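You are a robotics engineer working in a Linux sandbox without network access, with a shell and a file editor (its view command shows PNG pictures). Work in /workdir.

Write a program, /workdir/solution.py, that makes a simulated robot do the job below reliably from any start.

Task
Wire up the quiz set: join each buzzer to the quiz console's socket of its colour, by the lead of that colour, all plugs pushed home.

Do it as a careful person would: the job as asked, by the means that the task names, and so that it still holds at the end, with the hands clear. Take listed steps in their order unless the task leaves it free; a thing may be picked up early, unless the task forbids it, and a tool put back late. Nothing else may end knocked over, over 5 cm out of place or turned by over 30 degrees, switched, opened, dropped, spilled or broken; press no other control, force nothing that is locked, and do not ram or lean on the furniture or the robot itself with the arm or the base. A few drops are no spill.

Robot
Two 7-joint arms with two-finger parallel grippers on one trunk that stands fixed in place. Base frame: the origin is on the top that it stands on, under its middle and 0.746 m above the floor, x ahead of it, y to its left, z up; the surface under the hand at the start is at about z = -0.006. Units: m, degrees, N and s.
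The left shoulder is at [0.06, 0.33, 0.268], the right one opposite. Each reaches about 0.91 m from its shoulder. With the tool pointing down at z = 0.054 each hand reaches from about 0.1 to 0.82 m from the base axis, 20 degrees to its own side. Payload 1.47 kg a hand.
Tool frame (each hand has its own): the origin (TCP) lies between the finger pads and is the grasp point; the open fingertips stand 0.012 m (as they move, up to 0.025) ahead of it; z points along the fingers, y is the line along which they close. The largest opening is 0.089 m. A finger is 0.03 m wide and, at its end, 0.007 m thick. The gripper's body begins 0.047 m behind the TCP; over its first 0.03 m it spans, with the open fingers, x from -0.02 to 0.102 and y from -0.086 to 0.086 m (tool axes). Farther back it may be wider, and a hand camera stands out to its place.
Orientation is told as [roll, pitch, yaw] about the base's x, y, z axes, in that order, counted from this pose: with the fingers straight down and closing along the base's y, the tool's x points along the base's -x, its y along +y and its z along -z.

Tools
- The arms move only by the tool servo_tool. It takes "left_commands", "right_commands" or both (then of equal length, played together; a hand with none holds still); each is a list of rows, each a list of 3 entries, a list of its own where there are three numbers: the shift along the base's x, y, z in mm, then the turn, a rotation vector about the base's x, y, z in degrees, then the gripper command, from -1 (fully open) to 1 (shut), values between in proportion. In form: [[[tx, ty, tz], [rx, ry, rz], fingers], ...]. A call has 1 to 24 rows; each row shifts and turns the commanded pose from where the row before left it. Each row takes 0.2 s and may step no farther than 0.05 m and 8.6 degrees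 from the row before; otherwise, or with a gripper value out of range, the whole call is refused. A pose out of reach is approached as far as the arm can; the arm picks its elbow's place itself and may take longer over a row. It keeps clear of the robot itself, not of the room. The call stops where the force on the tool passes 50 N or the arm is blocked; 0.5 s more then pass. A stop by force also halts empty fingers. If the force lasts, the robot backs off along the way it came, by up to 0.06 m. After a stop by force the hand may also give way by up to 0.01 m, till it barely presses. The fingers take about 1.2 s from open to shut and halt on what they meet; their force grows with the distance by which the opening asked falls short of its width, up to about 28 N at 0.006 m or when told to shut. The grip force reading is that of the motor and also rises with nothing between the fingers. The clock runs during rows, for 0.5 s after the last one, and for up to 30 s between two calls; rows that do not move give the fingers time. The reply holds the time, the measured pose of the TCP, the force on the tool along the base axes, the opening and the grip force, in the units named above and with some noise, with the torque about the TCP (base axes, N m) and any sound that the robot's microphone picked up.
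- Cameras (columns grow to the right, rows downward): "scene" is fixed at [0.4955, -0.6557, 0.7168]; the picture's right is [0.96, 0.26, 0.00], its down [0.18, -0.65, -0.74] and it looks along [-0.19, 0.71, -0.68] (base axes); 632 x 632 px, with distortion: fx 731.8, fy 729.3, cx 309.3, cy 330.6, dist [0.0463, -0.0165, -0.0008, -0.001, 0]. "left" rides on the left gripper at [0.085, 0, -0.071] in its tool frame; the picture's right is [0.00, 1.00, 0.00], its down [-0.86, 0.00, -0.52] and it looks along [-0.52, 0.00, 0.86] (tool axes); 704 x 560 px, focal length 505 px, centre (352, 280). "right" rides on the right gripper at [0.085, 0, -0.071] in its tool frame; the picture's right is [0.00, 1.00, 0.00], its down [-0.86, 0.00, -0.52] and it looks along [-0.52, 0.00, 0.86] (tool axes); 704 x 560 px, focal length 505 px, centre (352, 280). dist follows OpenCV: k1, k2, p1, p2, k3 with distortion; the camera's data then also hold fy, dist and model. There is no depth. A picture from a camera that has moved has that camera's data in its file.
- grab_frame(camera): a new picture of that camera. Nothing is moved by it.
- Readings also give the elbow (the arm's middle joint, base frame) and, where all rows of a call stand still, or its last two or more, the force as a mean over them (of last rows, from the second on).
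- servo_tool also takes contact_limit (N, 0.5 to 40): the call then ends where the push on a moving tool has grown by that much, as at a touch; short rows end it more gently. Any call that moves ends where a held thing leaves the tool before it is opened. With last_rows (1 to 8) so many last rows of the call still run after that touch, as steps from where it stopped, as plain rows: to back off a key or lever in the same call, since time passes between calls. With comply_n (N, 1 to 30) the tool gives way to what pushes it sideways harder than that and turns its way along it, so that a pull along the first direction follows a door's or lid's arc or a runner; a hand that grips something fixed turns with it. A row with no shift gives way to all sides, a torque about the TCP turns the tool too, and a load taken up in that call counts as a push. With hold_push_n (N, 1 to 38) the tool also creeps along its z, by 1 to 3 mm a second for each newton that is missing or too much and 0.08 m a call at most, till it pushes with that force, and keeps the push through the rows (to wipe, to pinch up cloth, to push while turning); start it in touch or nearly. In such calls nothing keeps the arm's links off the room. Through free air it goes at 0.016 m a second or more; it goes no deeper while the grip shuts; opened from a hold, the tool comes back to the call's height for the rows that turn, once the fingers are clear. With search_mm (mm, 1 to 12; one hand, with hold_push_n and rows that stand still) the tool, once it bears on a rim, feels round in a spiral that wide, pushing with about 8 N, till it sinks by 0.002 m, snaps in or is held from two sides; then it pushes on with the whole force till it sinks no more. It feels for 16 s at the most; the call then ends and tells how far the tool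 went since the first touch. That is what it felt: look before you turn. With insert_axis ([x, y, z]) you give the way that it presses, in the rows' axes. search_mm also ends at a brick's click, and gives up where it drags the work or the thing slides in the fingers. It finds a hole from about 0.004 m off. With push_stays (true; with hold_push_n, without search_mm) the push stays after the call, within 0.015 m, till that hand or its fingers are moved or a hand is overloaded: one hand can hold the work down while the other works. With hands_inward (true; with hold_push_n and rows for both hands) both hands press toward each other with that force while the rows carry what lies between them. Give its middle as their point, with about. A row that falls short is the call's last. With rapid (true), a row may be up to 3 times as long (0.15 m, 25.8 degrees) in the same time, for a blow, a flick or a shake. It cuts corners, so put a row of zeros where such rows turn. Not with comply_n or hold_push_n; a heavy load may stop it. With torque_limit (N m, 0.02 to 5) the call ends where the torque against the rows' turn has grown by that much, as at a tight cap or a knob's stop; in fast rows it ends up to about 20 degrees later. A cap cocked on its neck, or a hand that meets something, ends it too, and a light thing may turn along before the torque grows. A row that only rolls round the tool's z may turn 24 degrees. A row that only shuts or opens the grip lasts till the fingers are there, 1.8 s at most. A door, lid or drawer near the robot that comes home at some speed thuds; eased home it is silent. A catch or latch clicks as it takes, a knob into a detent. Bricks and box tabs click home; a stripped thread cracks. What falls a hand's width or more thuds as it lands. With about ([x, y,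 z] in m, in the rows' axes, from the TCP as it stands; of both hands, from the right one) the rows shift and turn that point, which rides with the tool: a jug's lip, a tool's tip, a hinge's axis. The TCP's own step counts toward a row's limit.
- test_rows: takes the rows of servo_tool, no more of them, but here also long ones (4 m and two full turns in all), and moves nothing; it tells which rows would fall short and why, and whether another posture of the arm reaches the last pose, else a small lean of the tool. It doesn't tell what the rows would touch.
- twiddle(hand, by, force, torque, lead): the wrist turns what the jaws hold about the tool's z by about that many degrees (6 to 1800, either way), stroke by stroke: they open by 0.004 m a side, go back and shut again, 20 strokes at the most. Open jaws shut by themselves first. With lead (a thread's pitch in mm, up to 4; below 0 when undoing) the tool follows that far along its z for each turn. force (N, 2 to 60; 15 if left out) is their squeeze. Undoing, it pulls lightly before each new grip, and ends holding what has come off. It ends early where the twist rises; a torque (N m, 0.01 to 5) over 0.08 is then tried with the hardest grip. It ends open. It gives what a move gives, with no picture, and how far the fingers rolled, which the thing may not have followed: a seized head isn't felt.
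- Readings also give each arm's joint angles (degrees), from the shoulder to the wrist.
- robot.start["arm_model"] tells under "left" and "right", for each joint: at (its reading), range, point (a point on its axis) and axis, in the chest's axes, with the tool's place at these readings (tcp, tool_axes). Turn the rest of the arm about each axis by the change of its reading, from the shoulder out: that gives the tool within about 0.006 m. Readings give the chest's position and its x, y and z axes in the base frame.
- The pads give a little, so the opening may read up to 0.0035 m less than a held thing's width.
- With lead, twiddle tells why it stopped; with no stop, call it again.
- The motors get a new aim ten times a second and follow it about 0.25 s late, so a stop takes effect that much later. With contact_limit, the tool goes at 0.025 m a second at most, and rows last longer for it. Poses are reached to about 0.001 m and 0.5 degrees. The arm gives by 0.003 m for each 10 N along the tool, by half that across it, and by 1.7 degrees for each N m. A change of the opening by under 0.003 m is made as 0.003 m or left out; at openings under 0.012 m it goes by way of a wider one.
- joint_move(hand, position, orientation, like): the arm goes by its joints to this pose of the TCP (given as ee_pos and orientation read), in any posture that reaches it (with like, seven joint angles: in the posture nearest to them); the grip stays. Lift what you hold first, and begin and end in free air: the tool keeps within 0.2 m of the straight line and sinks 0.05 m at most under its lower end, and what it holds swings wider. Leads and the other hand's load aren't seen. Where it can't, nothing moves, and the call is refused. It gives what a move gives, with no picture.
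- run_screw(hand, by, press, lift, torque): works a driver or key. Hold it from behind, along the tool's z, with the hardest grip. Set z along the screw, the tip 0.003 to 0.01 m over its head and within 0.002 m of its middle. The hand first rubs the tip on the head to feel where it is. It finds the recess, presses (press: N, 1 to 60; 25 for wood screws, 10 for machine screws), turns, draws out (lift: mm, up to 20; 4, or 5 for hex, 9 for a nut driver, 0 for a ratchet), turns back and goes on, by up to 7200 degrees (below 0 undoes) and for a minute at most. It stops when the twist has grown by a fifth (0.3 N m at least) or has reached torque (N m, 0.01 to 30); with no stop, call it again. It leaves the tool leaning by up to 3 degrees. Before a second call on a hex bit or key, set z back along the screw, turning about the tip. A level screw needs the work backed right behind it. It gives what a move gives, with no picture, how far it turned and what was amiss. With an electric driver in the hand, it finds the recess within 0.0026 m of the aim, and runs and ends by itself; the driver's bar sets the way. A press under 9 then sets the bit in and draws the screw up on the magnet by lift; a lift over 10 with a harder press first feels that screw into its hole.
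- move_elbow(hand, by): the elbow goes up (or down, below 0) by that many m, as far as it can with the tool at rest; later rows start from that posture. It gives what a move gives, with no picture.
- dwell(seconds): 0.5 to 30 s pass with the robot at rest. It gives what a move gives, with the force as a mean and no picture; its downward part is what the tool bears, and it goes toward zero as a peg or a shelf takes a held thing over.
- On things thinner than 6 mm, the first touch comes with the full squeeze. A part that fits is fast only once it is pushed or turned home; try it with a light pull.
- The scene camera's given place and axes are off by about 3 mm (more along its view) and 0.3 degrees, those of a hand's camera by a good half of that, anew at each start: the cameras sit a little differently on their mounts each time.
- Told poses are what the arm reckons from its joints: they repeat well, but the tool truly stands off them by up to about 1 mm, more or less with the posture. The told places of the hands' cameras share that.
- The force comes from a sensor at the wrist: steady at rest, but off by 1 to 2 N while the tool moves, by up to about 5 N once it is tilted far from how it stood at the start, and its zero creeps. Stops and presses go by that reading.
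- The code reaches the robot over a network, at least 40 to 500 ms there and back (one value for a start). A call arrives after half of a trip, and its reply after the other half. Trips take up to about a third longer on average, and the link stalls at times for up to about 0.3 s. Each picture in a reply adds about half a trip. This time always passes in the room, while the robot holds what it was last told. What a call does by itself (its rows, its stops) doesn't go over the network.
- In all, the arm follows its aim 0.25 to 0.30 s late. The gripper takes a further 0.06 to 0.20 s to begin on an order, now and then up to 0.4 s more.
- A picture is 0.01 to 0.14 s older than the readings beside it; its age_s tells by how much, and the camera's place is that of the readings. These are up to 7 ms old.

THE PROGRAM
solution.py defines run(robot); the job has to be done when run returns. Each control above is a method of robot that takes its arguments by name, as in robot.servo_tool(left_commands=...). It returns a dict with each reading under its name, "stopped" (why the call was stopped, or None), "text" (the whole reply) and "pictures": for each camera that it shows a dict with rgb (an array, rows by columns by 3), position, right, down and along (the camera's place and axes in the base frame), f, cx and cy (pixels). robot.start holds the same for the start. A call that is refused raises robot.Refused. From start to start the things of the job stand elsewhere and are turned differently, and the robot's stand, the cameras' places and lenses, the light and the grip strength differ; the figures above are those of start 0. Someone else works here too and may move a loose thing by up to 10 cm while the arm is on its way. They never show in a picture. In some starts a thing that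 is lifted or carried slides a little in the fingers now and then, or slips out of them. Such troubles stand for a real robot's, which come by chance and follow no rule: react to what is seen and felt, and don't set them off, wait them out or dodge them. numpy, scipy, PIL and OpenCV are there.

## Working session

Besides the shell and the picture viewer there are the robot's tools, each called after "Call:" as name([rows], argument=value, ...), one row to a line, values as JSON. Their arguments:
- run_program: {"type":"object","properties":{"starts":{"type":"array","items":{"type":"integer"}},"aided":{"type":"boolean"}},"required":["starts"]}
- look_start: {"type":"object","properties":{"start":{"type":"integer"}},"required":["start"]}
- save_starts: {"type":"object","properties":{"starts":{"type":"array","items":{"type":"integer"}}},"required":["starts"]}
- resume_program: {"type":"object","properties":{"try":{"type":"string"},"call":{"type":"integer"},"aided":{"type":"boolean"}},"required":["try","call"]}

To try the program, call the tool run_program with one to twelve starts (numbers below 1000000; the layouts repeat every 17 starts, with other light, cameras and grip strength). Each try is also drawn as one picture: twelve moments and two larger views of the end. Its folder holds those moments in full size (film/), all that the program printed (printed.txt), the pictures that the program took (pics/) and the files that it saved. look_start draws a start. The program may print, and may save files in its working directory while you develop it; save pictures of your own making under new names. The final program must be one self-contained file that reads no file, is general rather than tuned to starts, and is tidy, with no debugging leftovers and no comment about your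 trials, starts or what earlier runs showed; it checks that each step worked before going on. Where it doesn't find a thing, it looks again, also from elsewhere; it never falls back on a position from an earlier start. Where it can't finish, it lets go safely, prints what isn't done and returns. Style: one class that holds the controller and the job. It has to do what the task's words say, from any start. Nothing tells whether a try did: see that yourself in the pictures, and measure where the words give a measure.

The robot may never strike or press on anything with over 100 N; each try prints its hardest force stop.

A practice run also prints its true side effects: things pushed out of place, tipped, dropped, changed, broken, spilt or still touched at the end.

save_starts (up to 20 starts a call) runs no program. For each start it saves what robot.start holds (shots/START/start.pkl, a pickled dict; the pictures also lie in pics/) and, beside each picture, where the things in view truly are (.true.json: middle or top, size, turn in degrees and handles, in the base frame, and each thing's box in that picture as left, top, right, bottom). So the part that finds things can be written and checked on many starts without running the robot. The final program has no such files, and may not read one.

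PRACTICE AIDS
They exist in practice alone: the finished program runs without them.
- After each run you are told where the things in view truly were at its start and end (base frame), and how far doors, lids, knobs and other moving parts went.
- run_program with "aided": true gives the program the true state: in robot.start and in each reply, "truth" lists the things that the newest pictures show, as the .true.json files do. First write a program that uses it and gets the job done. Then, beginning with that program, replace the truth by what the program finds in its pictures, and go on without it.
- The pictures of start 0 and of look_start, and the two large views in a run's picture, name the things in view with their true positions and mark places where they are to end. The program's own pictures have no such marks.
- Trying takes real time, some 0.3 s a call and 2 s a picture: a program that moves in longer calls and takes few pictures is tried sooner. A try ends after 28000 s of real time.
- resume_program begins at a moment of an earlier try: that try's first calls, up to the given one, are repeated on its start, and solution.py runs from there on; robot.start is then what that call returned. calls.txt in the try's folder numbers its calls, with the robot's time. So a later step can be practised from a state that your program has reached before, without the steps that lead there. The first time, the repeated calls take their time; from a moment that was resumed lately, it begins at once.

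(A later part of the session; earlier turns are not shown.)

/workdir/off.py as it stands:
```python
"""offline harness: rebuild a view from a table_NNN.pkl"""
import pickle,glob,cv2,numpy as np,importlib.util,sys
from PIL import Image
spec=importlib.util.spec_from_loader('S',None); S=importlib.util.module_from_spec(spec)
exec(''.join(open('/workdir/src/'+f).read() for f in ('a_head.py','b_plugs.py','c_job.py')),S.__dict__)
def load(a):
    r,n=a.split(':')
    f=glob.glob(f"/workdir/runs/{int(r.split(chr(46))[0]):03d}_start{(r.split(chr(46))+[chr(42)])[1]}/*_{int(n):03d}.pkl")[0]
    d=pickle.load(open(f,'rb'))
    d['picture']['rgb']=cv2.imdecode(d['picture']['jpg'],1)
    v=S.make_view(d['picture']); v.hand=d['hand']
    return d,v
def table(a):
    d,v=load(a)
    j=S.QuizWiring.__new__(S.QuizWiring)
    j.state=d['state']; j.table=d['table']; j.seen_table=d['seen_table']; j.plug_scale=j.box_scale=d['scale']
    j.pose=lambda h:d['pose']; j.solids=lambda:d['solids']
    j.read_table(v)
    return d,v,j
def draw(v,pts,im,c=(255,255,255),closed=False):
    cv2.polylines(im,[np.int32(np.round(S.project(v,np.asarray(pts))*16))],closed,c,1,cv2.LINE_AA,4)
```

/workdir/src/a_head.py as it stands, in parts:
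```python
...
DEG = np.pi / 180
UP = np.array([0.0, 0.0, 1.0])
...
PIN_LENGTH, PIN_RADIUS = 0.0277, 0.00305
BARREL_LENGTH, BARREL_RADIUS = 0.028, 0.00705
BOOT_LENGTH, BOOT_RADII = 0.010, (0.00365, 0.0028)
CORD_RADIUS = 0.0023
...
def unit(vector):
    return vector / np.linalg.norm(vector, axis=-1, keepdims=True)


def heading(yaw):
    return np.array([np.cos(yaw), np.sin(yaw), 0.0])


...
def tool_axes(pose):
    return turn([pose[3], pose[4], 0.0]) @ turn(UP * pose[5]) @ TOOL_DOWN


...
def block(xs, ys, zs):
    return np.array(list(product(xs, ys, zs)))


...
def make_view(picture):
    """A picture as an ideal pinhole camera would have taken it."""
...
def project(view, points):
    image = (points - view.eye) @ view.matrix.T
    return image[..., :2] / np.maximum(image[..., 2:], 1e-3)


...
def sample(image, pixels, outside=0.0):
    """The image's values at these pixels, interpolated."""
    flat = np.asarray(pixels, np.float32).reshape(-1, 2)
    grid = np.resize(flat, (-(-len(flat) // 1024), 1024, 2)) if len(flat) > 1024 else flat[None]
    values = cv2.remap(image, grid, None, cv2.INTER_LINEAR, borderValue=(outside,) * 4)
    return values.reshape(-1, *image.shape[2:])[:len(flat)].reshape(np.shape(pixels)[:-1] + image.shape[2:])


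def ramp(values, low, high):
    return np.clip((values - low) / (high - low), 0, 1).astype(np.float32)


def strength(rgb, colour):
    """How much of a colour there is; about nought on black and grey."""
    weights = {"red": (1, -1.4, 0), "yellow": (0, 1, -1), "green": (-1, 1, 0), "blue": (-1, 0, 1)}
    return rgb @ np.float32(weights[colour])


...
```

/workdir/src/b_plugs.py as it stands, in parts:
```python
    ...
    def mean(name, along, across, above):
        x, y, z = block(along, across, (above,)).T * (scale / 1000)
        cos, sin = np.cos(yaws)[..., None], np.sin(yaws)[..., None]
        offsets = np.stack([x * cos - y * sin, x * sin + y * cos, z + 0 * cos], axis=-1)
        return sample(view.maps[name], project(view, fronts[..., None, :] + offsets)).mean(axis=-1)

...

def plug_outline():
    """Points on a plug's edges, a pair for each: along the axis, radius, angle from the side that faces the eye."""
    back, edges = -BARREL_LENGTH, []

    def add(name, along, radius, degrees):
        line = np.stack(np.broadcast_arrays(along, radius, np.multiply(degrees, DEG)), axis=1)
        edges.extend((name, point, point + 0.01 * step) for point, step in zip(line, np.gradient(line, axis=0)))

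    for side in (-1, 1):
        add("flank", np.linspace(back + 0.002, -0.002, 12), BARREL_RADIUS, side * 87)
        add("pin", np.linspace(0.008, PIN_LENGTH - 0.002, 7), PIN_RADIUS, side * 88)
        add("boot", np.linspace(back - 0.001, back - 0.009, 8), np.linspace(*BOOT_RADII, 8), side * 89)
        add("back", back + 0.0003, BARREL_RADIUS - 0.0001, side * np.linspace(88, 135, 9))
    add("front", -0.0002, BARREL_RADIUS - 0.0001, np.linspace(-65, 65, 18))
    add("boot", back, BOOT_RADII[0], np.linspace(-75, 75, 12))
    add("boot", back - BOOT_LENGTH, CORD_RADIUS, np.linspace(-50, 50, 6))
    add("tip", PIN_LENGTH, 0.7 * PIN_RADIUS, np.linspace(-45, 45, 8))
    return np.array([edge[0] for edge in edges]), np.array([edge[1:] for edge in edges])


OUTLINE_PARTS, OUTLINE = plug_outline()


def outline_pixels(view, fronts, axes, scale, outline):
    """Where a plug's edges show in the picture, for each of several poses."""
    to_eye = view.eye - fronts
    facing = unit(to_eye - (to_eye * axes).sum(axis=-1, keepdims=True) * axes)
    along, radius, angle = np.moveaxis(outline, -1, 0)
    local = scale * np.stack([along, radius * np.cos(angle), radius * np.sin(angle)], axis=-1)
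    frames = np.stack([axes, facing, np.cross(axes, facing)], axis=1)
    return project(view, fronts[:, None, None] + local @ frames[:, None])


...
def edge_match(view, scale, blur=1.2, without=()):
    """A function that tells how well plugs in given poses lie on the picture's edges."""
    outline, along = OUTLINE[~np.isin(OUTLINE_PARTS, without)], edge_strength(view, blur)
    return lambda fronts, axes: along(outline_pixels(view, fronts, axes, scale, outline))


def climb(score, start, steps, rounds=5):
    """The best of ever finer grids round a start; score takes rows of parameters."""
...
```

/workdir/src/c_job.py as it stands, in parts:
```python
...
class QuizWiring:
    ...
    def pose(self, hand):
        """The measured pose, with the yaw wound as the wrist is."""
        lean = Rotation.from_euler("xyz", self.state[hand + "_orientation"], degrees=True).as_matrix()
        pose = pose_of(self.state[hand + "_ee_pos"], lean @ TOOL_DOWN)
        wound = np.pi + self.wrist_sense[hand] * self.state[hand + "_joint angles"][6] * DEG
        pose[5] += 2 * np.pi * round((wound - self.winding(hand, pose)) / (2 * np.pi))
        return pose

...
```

View /workdir/view/a.png

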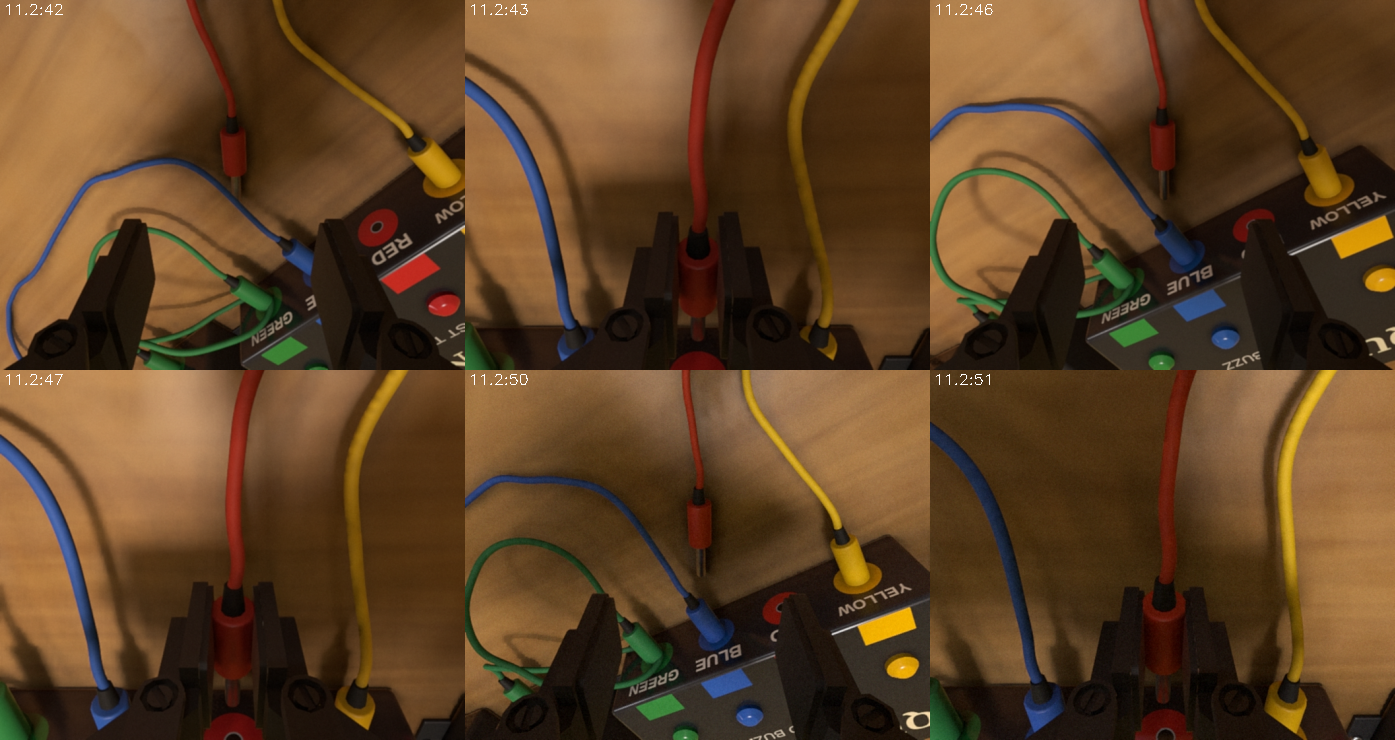

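```bash
cd /workdir
cat > t_grip.py <<'E'
from off import *
import os,time
globals().update({k:v for k,v in vars(S).items() if not k.startswith('__')})
def cases():
    for f in sorted(glob.glob('runs/*/grip_*.pkl')):
        d=pickle.load(open(f,'rb'))
        d['picture']['rgb']=cv2.imdecode(d['picture']['jpg'],1)
        v=make_view(d['picture']); pose=d['pose']; axes=tool_axes(pose)
        ts=[t for t in d['truth'] or () if t['name']==d['colour']+' plug']
        if not ts: continue
        t=min(ts,key=lambda t:np.linalg.norm(np.array(t['centre'])-pose[:3]))
        yaw,p=(t['yaw']+90)*DEG,(t['tilt']-90)*DEG
        ax=heading(yaw)*np.cos(p)+UP*np.sin(p)
        fr=(np.array(t['centre'])+0.005*d['scale']*ax-pose[:3])@axes
        bias=d['seen_table'].get(d['hand'],d['table'])-d['table']
        yield f[5:8]+'.'+f.split('start')[1].split('/')[0]+':'+f[-7:-4],d,v,fr,np.arcsin((ax@axes)[2]),bias
if __name__=='__main__':
    errs=[];ims=[]
    for name,d,v,fr,pitch,bias in cases():
        axes=tool_axes(d['pose']); t0=time.time()
        prior=d['prior'][0]*[1,0,1]-bias*axes[2]
        fit,q=fit_held(v,d['colour'],d['pose'],prior,np.arcsin(d['prior'][1][2]),d['scale'])
        e=(fit[:3]+bias*axes[2]-fr)*1000; ep=(fit[3]-pitch)/DEG
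        errs.append([*e,ep])
        if abs(ep)>1.6 or abs(e[2])>1.2 or q<0.6 or len(sys.argv)>1:
            print(name,d['hand'][0],d['colour'],np.round(e,1),'pitch %.1f true %.1f q %.2f'%(fit[3]/DEG,pitch/DEG,q),'%.1fs'%(time.time()-t0))
            im=np.uint8(np.clip(v.rgb*1.6,0,255)).copy()
            px=outline_pixels(v,(d['pose'][:3]+axes@fit[:3])[None],(axes@[-np.cos(fit[3]),0,np.sin(fit[3])])[None],d['scale'],OUTLINE)[0,:,0]
            im=cv2.resize(im[290:560,290:414],None,fx=2,fy=2,interpolation=cv2.INTER_CUBIC)
            for p in (px-[290,290]+0.25)*2: cv2.circle(im,tuple(np.int32(np.round(p))),1,(255,255,255),-1)
            cv2.putText(im,name,(3,14),0,0.5,(255,255,255),1); ims.append(im)
    errs=np.array(errs); ok=abs(errs[:,3])<15
    print(len(errs),'mean',errs[ok].mean(0).round(2),'std',errs[ok].std(0).round(2))
    ims=ims[:12]
    while len(ims)%6: ims.append(ims[0]*0)
    if ims: Image.fromarray(np.vstack([np.hstack(ims[i:i+6]) for i in range(0,len(ims),6)])).save('view/a.png')
E
python3 - <<'E'
s=open('/workdir/src/b_plugs.py').read()
i=s.index("def plug_outline("); k=s.index("def outline_pixels(")
s=s[:i]+'''def plug_outline():
    """Points on a plug's edges, a pair for each: along the axis, radius, angle from the side that faces the eye.

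    The pairs all run the same way round what has the plug's colour.
    """
    back, edges = -BARREL_LENGTH, []

    def add(name, sense, along, radius, degrees):
        line = np.stack(np.broadcast_arrays(along, radius, np.multiply(degrees, DEG)), axis=1)
        edges.extend((name, point, point + 0.01 * sense * step) for point, step in zip(line, np.gradient(line, axis=0)))

    for side in (-1, 1):
        add("flank", side, np.linspace(back + 0.002, -0.002, 12), BARREL_RADIUS, side * 87)
        add("pin", side, np.linspace(0.008, PIN_LENGTH - 0.002, 7), PIN_RADIUS, side * 88)
        add("boot", side, np.linspace(back - 0.001, back - 0.009, 8), np.linspace(*BOOT_RADII, 8), side * 89)
        add("back", -side, back + 0.0003, BARREL_RADIUS - 0.0001, side * np.linspace(88, 135, 9))
    add("front", -1, -0.0002, BARREL_RADIUS - 0.0001, np.linspace(-65, 65, 18))
    add("collar", 1, back, BOOT_RADII[0], np.linspace(-75, 75, 12))
    add("collar", -1, back - BOOT_LENGTH, CORD_RADIUS, np.linspace(-50, 50, 6))
    add("tip", -1, PIN_LENGTH, 0.7 * PIN_RADIUS, np.linspace(-45, 45, 8))
    return np.array([edge[0] for edge in edges]), np.array([edge[1:] for edge in edges])


OUTLINE_PARTS, OUTLINE = plug_outline()


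'''+s[k:]
s+='''

def fit_held(view, colour, pose, front, pitch, scale):
    """How a plug that is expected so sits in the fingers, as the front of its barrel and its dip; and how surely."""
    axes = tool_axes(pose)
    purity = strength(view.rgb, colour) / (view.rgb.sum(axis=2) + 30)
    barrel = pose[:3] + (front + block(np.linspace(0, 0.03, 13), (-0.003, 0, 0.003), (-0.005,))) @ axes.T
    level = ramp(purity / max(0.05, np.percentile(sample(purity, project(view, barrel)), 75)), 0.1, 1.0)
    outline = OUTLINE[np.isin(OUTLINE_PARTS, ("back", "front", "collar", "flank"))]
    outline = np.vstack([outline[:42:2], outline[42:], outline[-6:]])

    def scorer(blur, metal):
        soft = cv2.GaussianBlur(level, (0, 0), blur)
        slopes = [cv2.Sobel(soft, cv2.CV_32F, *order, ksize=1) * blur for order in ((1, 0), (0, 1))]
        match = edge_match(view, scale, blur, without=("flank", "back", "front", "collar"))

        def score(rows):
            fronts = pose[:3] + rows[:, :3] @ axes.T
            ways = np.stack([-np.cos(rows[:, 3]), 0 * rows[:, 3], np.sin(rows[:, 3])], axis=1) @ axes.T
            pixels = outline_pixels(view, fronts, ways, scale, outline)
            run = unit(pixels[:, :, 1] - pixels[:, :, 0])
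            inward = sample(slopes[1], pixels[:, :, 0]) * run[..., 0] - sample(slopes[0], pixels[:, :, 0]) * run[..., 1]
            return (np.tanh(SGN * 3 * inward).mean(axis=1) + metal * match(fronts, ways)
                    - 0.01 * np.log1p(((rows[:, 2] - front[2]) / 0.001) ** 2))
        return score

    rows = np.array(list(product(np.arange(-10, 10.1, 1) / 1000, (-0.001, 0.001), np.arange(-6, 6.1, 1.5) / 1000,
                                 np.arange(-15, 22, 3) * DEG))) + [*front, pitch]
    rough = rows[scorer(3.0, MET)(rows).argmax()]
    fit, _ = climb(scorer(1.3, MET), rough, [0.0007, 0.0007, 0.0007, 1.5 * DEG], rounds=6)
    return fit, scorer(1.3, 0.0)(fit[None])[0]
SGN=1;MET=0.15
'''
open('/workdir/src/b_plugs.py','w').write(s)
E
python3 t_grip.py | tail -8; sed -i 's/^SGN=1;/SGN=-1;/' src/b_plugs.py; python3 t_grip.py | tail -20
```

```text
011.5:021 r red [-9.6  0.2 -8.3] pitch 22.0 true -0.3 q 0.13 0.2s
011.5:023 l yellow [-10.7  -1.2  -2.3] pitch 21.2 true -1.2 q 0.12 0.2s
011.5:025 r yellow [-12.6   0.5  -2.5] pitch 1.2 true 1.7 q 0.14 0.2s
011.5:031 l blue [-6.1 -0.8 -5.9] pitch 22.8 true 0.0 q 0.05 0.2s
011.5:034 l green [ -9.3   2.  -14. ] pitch -2.9 true 40.0 q 0.21 0.2s
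011.5:042 l red [-6.6  0.1 -4.6] pitch 21.8 true -0.1 q 0.19 0.2s
011.5:051 l green [-6.4 -1.  -5.6] pitch 19.4 true -2.1 q 0.13 0.2s
40 mean [-10.43  -0.72  -1.85   1.7 ] std [2.11 1.4  2.12 6.87]
011.2:048 l red [-2.1 -1.1  6.5] pitch 3.2 true 5.3 q 0.77 0.2s
011.2:051 r red [-2.5 -0.2  3.1] pitch 5.4 true 6.9 q 0.77 0.2s
011.2:052 r red [-1.9 -0.7  3.5] pitch 4.6 true 5.1 q 0.80 0.2s
011.2:055 r red [-1.4 -0.3  2.7] pitch 5.9 true 6.1 q 0.78 0.2s
011.2:056 r red [-2.1 -0.5  3.9] pitch 4.8 true 5.4 q 0.77 0.2s
011.3:011 l red [ 0.9 -0.6 -3.8] pitch -1.1 true 0.8 q 0.69 0.2s
011.3:017 r green [-3.9  0.4  4.6] pitch -2.0 true 0.0 q 0.83 0.2s
011.3:020 r blue [-3.4  0.5  4.2] pitch -2.1 true -0.8 q 0.81 0.2s
011.3:024 l yellow [ 2.  -1.7 -4.7] pitch -0.4 true 0.1 q 0.60 0.2s
011.3:030 l red [ 1.4 -1.9 -4.4] pitch -1.2 true 0.1 q 0.64 0.2s
011.3:033 l yellow [ 3.3 -1.3 -5.1] pitch -0.4 true 0.1 q 0.59 0.2s
011.3:039 r green [-3.6  0.8  4.2] pitch -1.8 true -0.2 q 0.82 0.2s
011.3:047 r blue [-5.6  0.3  5.8] pitch -1.0 true 1.1 q 0.58 0.2s
011.5:018 r blue [-3.6 -0.4 -0.2] pitch -1.6 true 0.3 q 0.84 0.2s
011.5:025 r yellow [-1.   0.1 -2.2] pitch 1.3 true 1.7 q 0.63 0.2s
011.5:031 l blue [-0.3 -1.1  3.6] pitch -1.8 true 0.0 q 0.75 0.2s
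011.5:034 l green [-2.  -1.2 -5.3] pitch 23.9 true 40.0 q 0.37 0.2s
011.5:042 l red [ 1.  -1.3  2.7] pitch -0.8 true -0.1 q 0.77 0.2s
011.5:051 l green [ 0.5 -0.9  3.6] pitch -3.7 true -2.1 q 0.83 0.2s
40 mean [-1.9  -0.49  2.08 -1.67] std [2.44 0.66 3.44 1.3 ]
```

```bash
cd /workdir && sed -i 's/\*\[1,0,1\]-bias\*axes\[2\]/*[1,0,1]+bias*axes[2]/; s/e=(fit\[:3\]+bias\*axes\[2\]-fr)/e=(fit[:3]-bias*axes[2]-fr)/' t_grip.py && python3 t_grip.py | tail -30
```

```text
007.10:013 r blue [-2.8 -0.1  2.5] pitch -2.2 true 0.1 q 0.77 0.2s
007.10:015 r green [-5.9  0.   4.8] pitch -4.8 true -0.1 q 0.79 0.2s
007.10:017 r blue [-7.5  0.7  6.1] pitch -6.1 true -1.0 q 0.60 0.2s
007.10:021 l green [-2.9 -1.3  1.1] pitch -2.8 true -1.0 q 0.82 0.2s
007.10:028 r red [-1.9  0.4  1.6] pitch -3.9 true -0.1 q 0.78 0.2s
011.2:017 r blue [-4.  -1.4  3.3] pitch -2.1 true 0.1 q 0.76 0.2s
011.2:021 r green [-5.1 -0.2  3.9] pitch -2.8 true -0.1 q 0.77 0.2s
011.2:030 r blue [-5.3 -0.1  5. ] pitch -2.3 true -0.1 q 0.67 0.2s
011.2:033 r green [-3.9 -0.5  2.5] pitch -1.3 true 0.0 q 0.70 0.2s
011.2:038 l red [-1.4 -0.4  1.4] pitch -2.2 true 0.6 q 0.80 0.2s
011.2:043 l red [-0.7 -1.4  0.4] pitch 7.1 true 8.8 q 0.81 0.2s
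011.2:044 l red [-0.4 -0.8  1.4] pitch 5.6 true 7.4 q 0.81 0.2s
011.2:048 l red [-1.8 -1.1  1.6] pitch 3.4 true 5.3 q 0.79 0.2s
011.2:052 r red [-1.8 -0.7  1.3] pitch 4.6 true 5.1 q 0.82 0.2s
011.2:056 r red [-1.8 -0.5  1.5] pitch 4.9 true 5.4 q 0.78 0.2s
011.3:017 r green [-4.   0.4  3.5] pitch -2.2 true 0.0 q 0.84 0.2s
011.3:020 r blue [-3.3  0.5  2.9] pitch -2.0 true -0.8 q 0.80 0.2s
011.3:039 r green [-3.5  0.8  2.6] pitch -1.7 true -0.2 q 0.83 0.2s
011.3:047 r blue [-5.4  0.3  3.4] pitch -1.0 true 1.1 q 0.55 0.2s
011.5:018 r blue [-2.7 -0.4  1.7] pitch -1.1 true 0.3 q 0.82 0.2s
011.5:031 l blue [ 0.2 -1.1  1.2] pitch -1.5 true 0.0 q 0.76 0.2s
011.5:034 l green [-2.5 -1.2 -7.1] pitch 23.9 true 40.0 q 0.39 0.2s
40 mean [-1.56 -0.51  1.47 -1.43] std [2.41 0.67 1.62 1.24]
```

View /workdir/view/a.png

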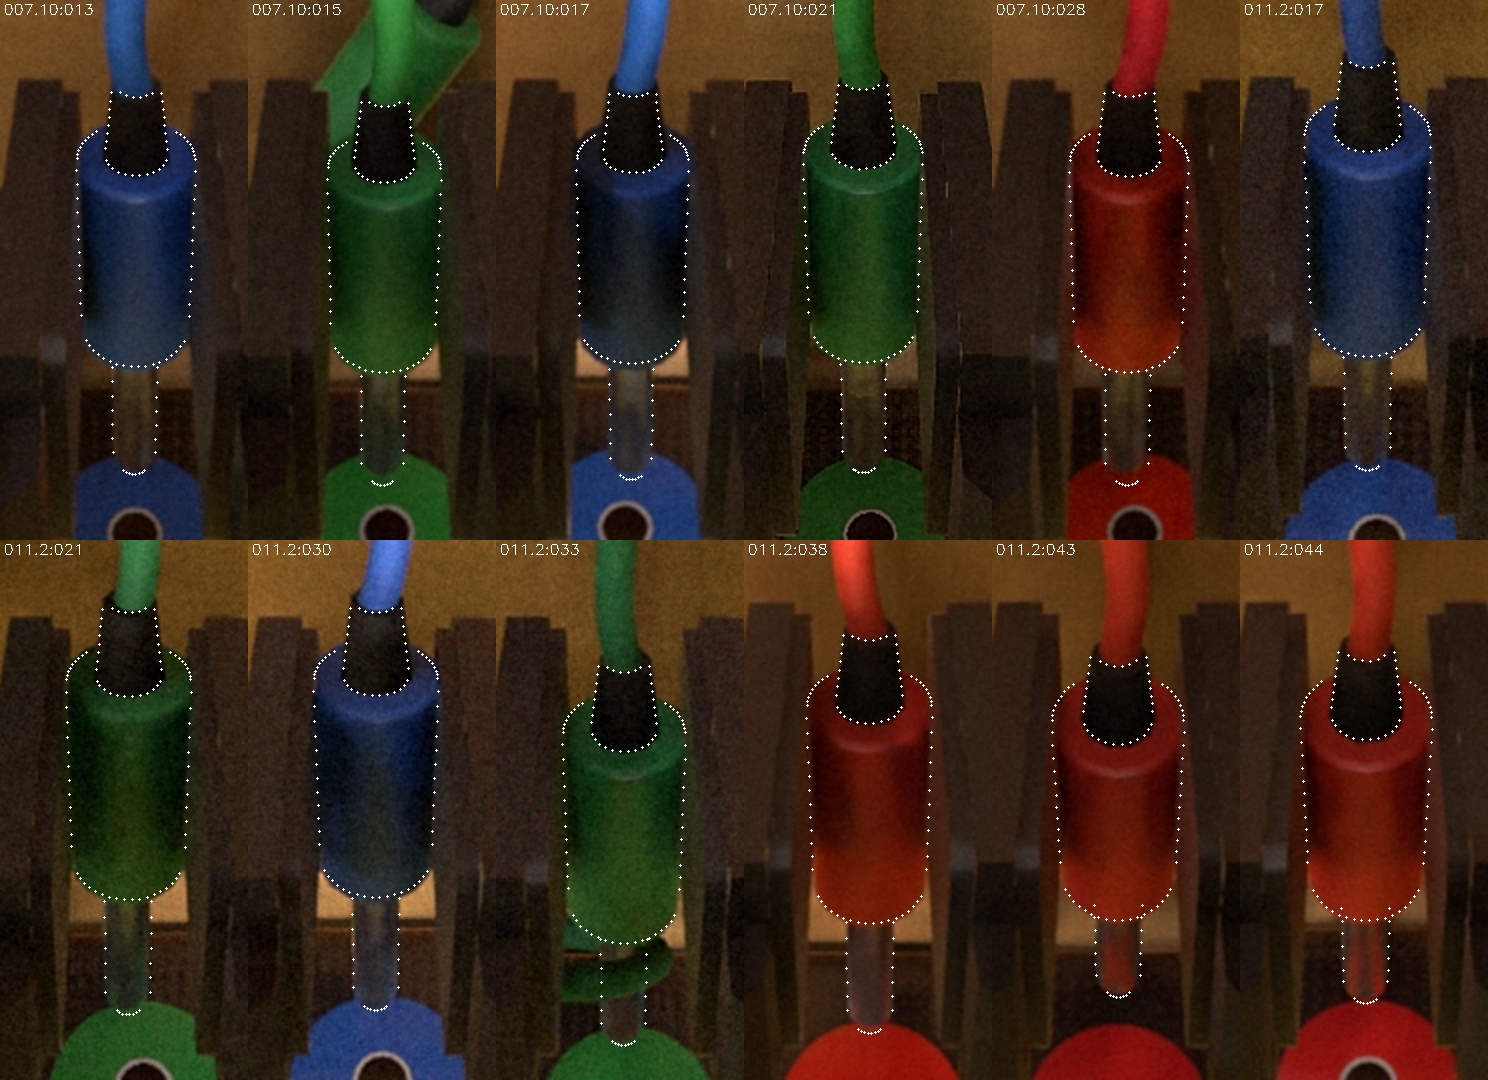

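```bash
cd /workdir && python3 - <<'E'
s=open('/workdir/src/b_plugs.py').read()
s=s.replace('''("back", "front", "collar", "flank"))]
    outline = np.vstack([outline[:42:2], outline[42:], outline[-6:]])
''','''("back", "front", "collar"))]
    outline = np.vstack([outline, outline[-6:]])
''')
s=s.replace("- 0.01 * np.log1p(((rows[:, 2] - front[2]) / 0.001) ** 2))","- PRI * np.log1p(((rows[:, 2] - front[2]) / 0.0015) ** 2))")
s=s.replace("SGN=-1;MET=0.15","SGN=-1;MET=0.15;PRI=0.03")
open('/workdir/src/b_plugs.py','w').write(s)
E
cat > t3.py <<'E'
from t_grip import *
C=list(cases())
for met,pri in ((0,0.03),(0.15,0.03),(0.4,0.03),(0.15,0.1),(0.4,0.1),(0.8,0.1),(0.15,0.01)):
    S.MET,S.PRI=met,pri; E=[];Q=[]
    for name,d,v,fr,pitch,bias in C:
        axes=tool_axes(d['pose'])
        prior=d['prior'][0]*[1,0,1]+bias*axes[2]
        fit,q=fit_held(v,d['colour'],d['pose'],prior,np.arcsin(d['prior'][1][2]),d['scale'])
        if abs(pitch)<0.3: E.append([*(fit[:3]-bias*axes[2]-fr)*1000,(fit[3]-pitch)/DEG]); Q.append(q)
        else: bad=q,fit[3]/DEG
    E=np.array(E); print(met,pri,E.mean(0).round(2),E.std(0).round(2),abs(E-E.mean(0)).max(0).round(1),'q',np.sort(Q)[:3].round(2),np.round(bad,2))
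E
python3 t3.py
```

```text
0 0.03 [-1.3  -0.46  1.08 -1.62] [2.2  0.68 1.39 1.04] [6.8 1.5 3.8 3.2] q [0.54 0.6  0.65] [ 0.48 21.55]
0.15 0.03 [-0.77 -0.48  0.83 -0.89] [1.86 0.65 1.16 0.65] [3.7 1.5 2.8 1.2] q [0.54 0.59 0.64] [ 0.47 22.5 ]
0.4 0.03 [-0.57 -0.49  0.72 -0.63] [1.87 0.64 1.2  0.74] [5.6 1.5 4.5 3.2] q [0.52 0.58 0.64] [ 0.47 22.63]
0.15 0.1 [-0.06 -0.49  0.16 -0.6 ] [1.21 0.65 0.48 1.26] [3.4 1.5 1.2 6.9] q [0.47 0.52 0.57] [ 0.47 22.5 ]
0.4 0.1 [ 0.04 -0.49  0.13 -0.44] [1.23 0.64 0.49 1.23] [3.4 1.5 1.4 6.9] q [0.47 0.51 0.56] [ 0.47 20.36]
0.8 0.1 [ 0.06 -0.49  0.13 -0.38] [1.24 0.63 0.48 1.23] [3.3 1.5 1.4 6.9] q [0.46 0.51 0.57] [ 0.25 13.77]
0.15 0.01 [-1.26 -0.48  1.22 -1.2 ] [2.32 0.65 1.52 0.95] [5.6 1.5 4.4 3.3] q [0.58 0.64 0.67] [ 0.46 23.81]
```

```bash
cd /workdir && sed -i 's/^SGN=-1;MET=0.15;PRI=0.03/SGN=-1;MET=0.4;PRI=0.08/' src/b_plugs.py && python3 t_grip.py | tail
```

```text
007.10:017 r blue [-3.3  0.7  0. ] pitch -8.3 true -1.0 q 0.47 0.2s
011.2:017 r blue [-1.8 -1.3  1.5] pitch -0.5 true 0.1 q 0.72 0.2s
011.2:030 r blue [-1.7 -0.1  1.8] pitch -0.2 true -0.1 q 0.57 0.2s
011.3:017 r green [-1.3  0.3  1.2] pitch -0.1 true 0.0 q 0.77 0.2s
011.3:047 r blue [-0.9  0.4 -0.3] pitch 1.6 true 1.1 q 0.51 0.2s
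011.5:034 l green [-3.4 -1.2 -8.8] pitch 20.4 true 40.0 q 0.47 0.2s
40 mean [-0.07 -0.49  0.22 -0.48] std [1.3  0.64 0.57 1.21]
```

View /workdir/view/a.png

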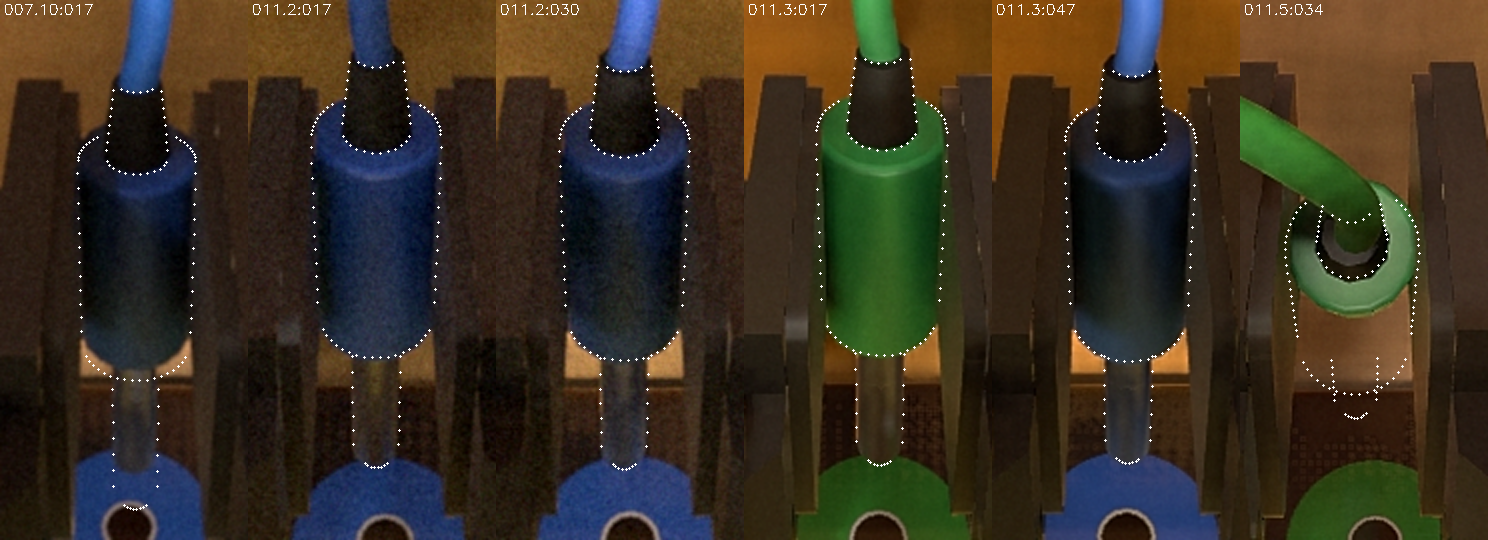

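```bash
cd /workdir && python3 - <<'E'
s=open('/workdir/src/b_plugs.py').read()
i=s.index("def fit_held(")
s=s[:i]+'''def purity(view, colour):
    return cv2.GaussianBlur(strength(view.rgb, colour) / (view.rgb.sum(axis=2) + 30), (0, 0), 0.7)


def held_axes(dips):
    """The direction of a held plug in the tool frame."""
    return np.stack([-np.cos(dips), 0 * dips, np.sin(dips)], axis=-1)


def fit_held(view, colour, pose, front, dip, scale):
    """How a plug that is expected so sits in the fingers: its barrel's front, its dip, and how sure that is."""
    axes, level = tool_axes(pose), purity(view, colour)
    barrel = pose[:3] + (front + block(np.linspace(0, 0.03, 13), (-0.003, 0, 0.003), (-0.005,))) @ axes.T
    level = np.clip(level / max(0.05, np.percentile(sample(level, project(view, barrel)), 75)), -0.5, 1)

    def scorer(blur):
        soft = cv2.GaussianBlur(level, (0, 0), blur)
        slopes = [cv2.Sobel(soft, cv2.CV_32F, *order, ksize=1) * blur for order in ((1, 0), (0, 1))]
        match = edge_match(view, scale, blur, without=("flank",))

        def score(rows, parts=("back", "front", "collar"), others=1.0):
            fronts, ways = pose[:3] + rows[:, :3] @ axes.T, held_axes(rows[:, 3]) @ axes.T
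            pixels = outline_pixels(view, fronts, ways, scale, OUTLINE[np.isin(OUTLINE_PARTS, parts)])
            run = unit(pixels[:, :, 1] - pixels[:, :, 0])
            inward = sample(slopes[0], pixels[:, :, 0]) * run[..., 1] - sample(slopes[1], pixels[:, :, 0]) * run[..., 0]
            return (np.tanh(3 * inward).mean(axis=1)
                    + others * (MET * match(fronts, ways) - PRI * np.log1p(((rows[:, 2] - front[2]) / 0.0015) ** 2)))
        return score

    rows = np.array(list(product(np.arange(-10, 10.1, 1) / 1000, (-0.001, 0.001), np.arange(-6, 6.1, 1.5) / 1000,
                                 np.arange(-18, 22, 3) * DEG))) + [*front, dip]
    score = scorer(1.2)
    fit, _ = max((climb(score, row, [0.0007, 0.0007, 0.0007, 1.5 * DEG]) for row in rows[np.argsort(-scorer(3.0)(rows))[:4]]),
                 key=lambda each: each[1])
    return fit[:3], fit[3], min(score(fit[None], parts, 0.0)[0] for parts in (["front"], ["collar"]))


def cord_on_pin(view, pose, front, dip, scale):
    """Whether a cord hangs over the pin of a held plug."""
    along = np.arange(0.003, PIN_LENGTH * scale - 0.003, 0.001)
    line = front + np.outer(along, held_axes(dip)) - 0.004 * UP
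    points = line[:, None] + np.outer(np.linspace(-0.003, 0.003, 7), [0, 1, 0])
    pixels = project(view, pose[:3] + points @ tool_axes(pose).T)
    return {colour: np.percentile(sample(purity(view, colour), pixels), 20, axis=1).max() / least for colour, least in LEAST.items()}
LEAST={"red":0.15,"yellow":0.24,"green":0.08,"blue":0.1}
MET=0.3;PRI=0.08
'''
open('/workdir/src/b_plugs.py','w').write(s)
E
cat > t3.py <<'E'
from t_grip import *
C=list(cases())
for met,pri in ((0.15,0.08),(0.4,0.08),(0.8,0.08),(0.4,0.04)):
    S.MET,S.PRI=met,pri; E=[];Q=[];H=[]
    for name,d,v,fr,pitch,bias in C:
        axes=tool_axes(d['pose'])
        prior=d['prior'][0]*[1,0,1]+bias*axes[2]
        f,p,q=fit_held(v,d['colour'],d['pose'],prior,np.arcsin(d['prior'][1][2]),d['scale'])
        if abs(pitch)<0.3: E.append([*(f-bias*axes[2]-fr)*1000,(p-pitch)/DEG]); Q.append(q)
        else: bad=q,p/DEG
        h=cord_on_pin(v,d['pose'],f,p,d['scale']); c=max(h,key=h.get); H.append((round(float(h[c]),2),c,name))
    E=np.array(E); print(met,pri,E.mean(0).round(2),E.std(0).round(2),abs(E-E.mean(0)).max(0).round(1),'q',np.sort(Q)[:3].round(2),np.round(bad,2))
print(sorted(H)[::-1][:12])
E
python3 t3.py
```

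```text
0.15 0.08 [-0.15 -0.48  0.15 -0.93] [1.02 0.63 0.48 0.82] [2.  1.4 1.6 2.7] q [0.46 0.48 0.57] [ 0.   21.32]
0.4 0.08 [-0.07 -0.49  0.16 -0.67] [1.12 0.63 0.49 0.59] [2.3 1.5 1.8 1.1] q [0.45 0.49 0.56] [ 0.  24.3]
0.8 0.08 [ 0.   -0.49  0.14 -0.53] [1.14 0.63 0.47 0.51] [2.3 1.4 1.8 1.1] q [0.45 0.5  0.54] [ 0.   24.49]
0.4 0.04 [-0.3  -0.49  0.35 -0.81] [1.39 0.63 0.7  0.58] [3.6 1.4 2.3 1.4] q [0.45 0.5  0.56] [ 0.  24.3]
[(3.55, 'red', '011.3:030'), (3.53, 'red', '011.3:011'), (2.79, 'red', '011.2:052'), (2.63, 'red', '011.2:038'), (2.61, 'green', '011.2:033'), (2.53, 'red', '011.2:044'), (2.47, 'red', '011.2:047'), (2.45, 'red', '011.2:048'), (2.45, 'red', '011.2:043'), (2.37, 'red', '011.2:055'), (2.33, 'red', '011.2:056'), (2.31, 'red', '011.2:051')]
```

```bash
cd /workdir && sed -i 's/along = np.arange(0.003, PIN_LENGTH \* scale - 0.003, 0.001)/along = np.arange(0.0075, PIN_LENGTH * scale - 0.006, 0.001)/; s/np.linspace(-0.003, 0.003, 7), \[0, 1, 0\]/np.linspace(-0.004, 0.004, 9), [0, 1, 0]/; s/^MET=0.3/MET=0.6/' src/b_plugs.py && sed -i 's/for met,pri in .*/for met,pri in ((0.6,0.08),):/' t3.py && python3 t3.py
```

```text
0.6 0.08 [-0.01 -0.49  0.15 -0.57] [1.13 0.64 0.49 0.55] [2.3 1.5 1.8 1. ] q [0.45 0.5  0.55] [ 0.   24.41]
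[(2.1, 'green', '011.2:033'), (1.18, 'yellow', '011.5:025'), (0.8, 'red', '011.2:047'), (0.73, 'red', '011.2:048'), (0.68, 'red', '011.2:055'), (0.67, 'red', '011.2:044'), (0.64, 'red', '011.2:043'), (0.62, 'red', '011.2:052'), (0.58, 'yellow', '011.3:024'), (0.56, 'yellow', '011.3:039'), (0.55, 'yellow', '007.10:033'), (0.55, 'red', '011.2:051')]
```

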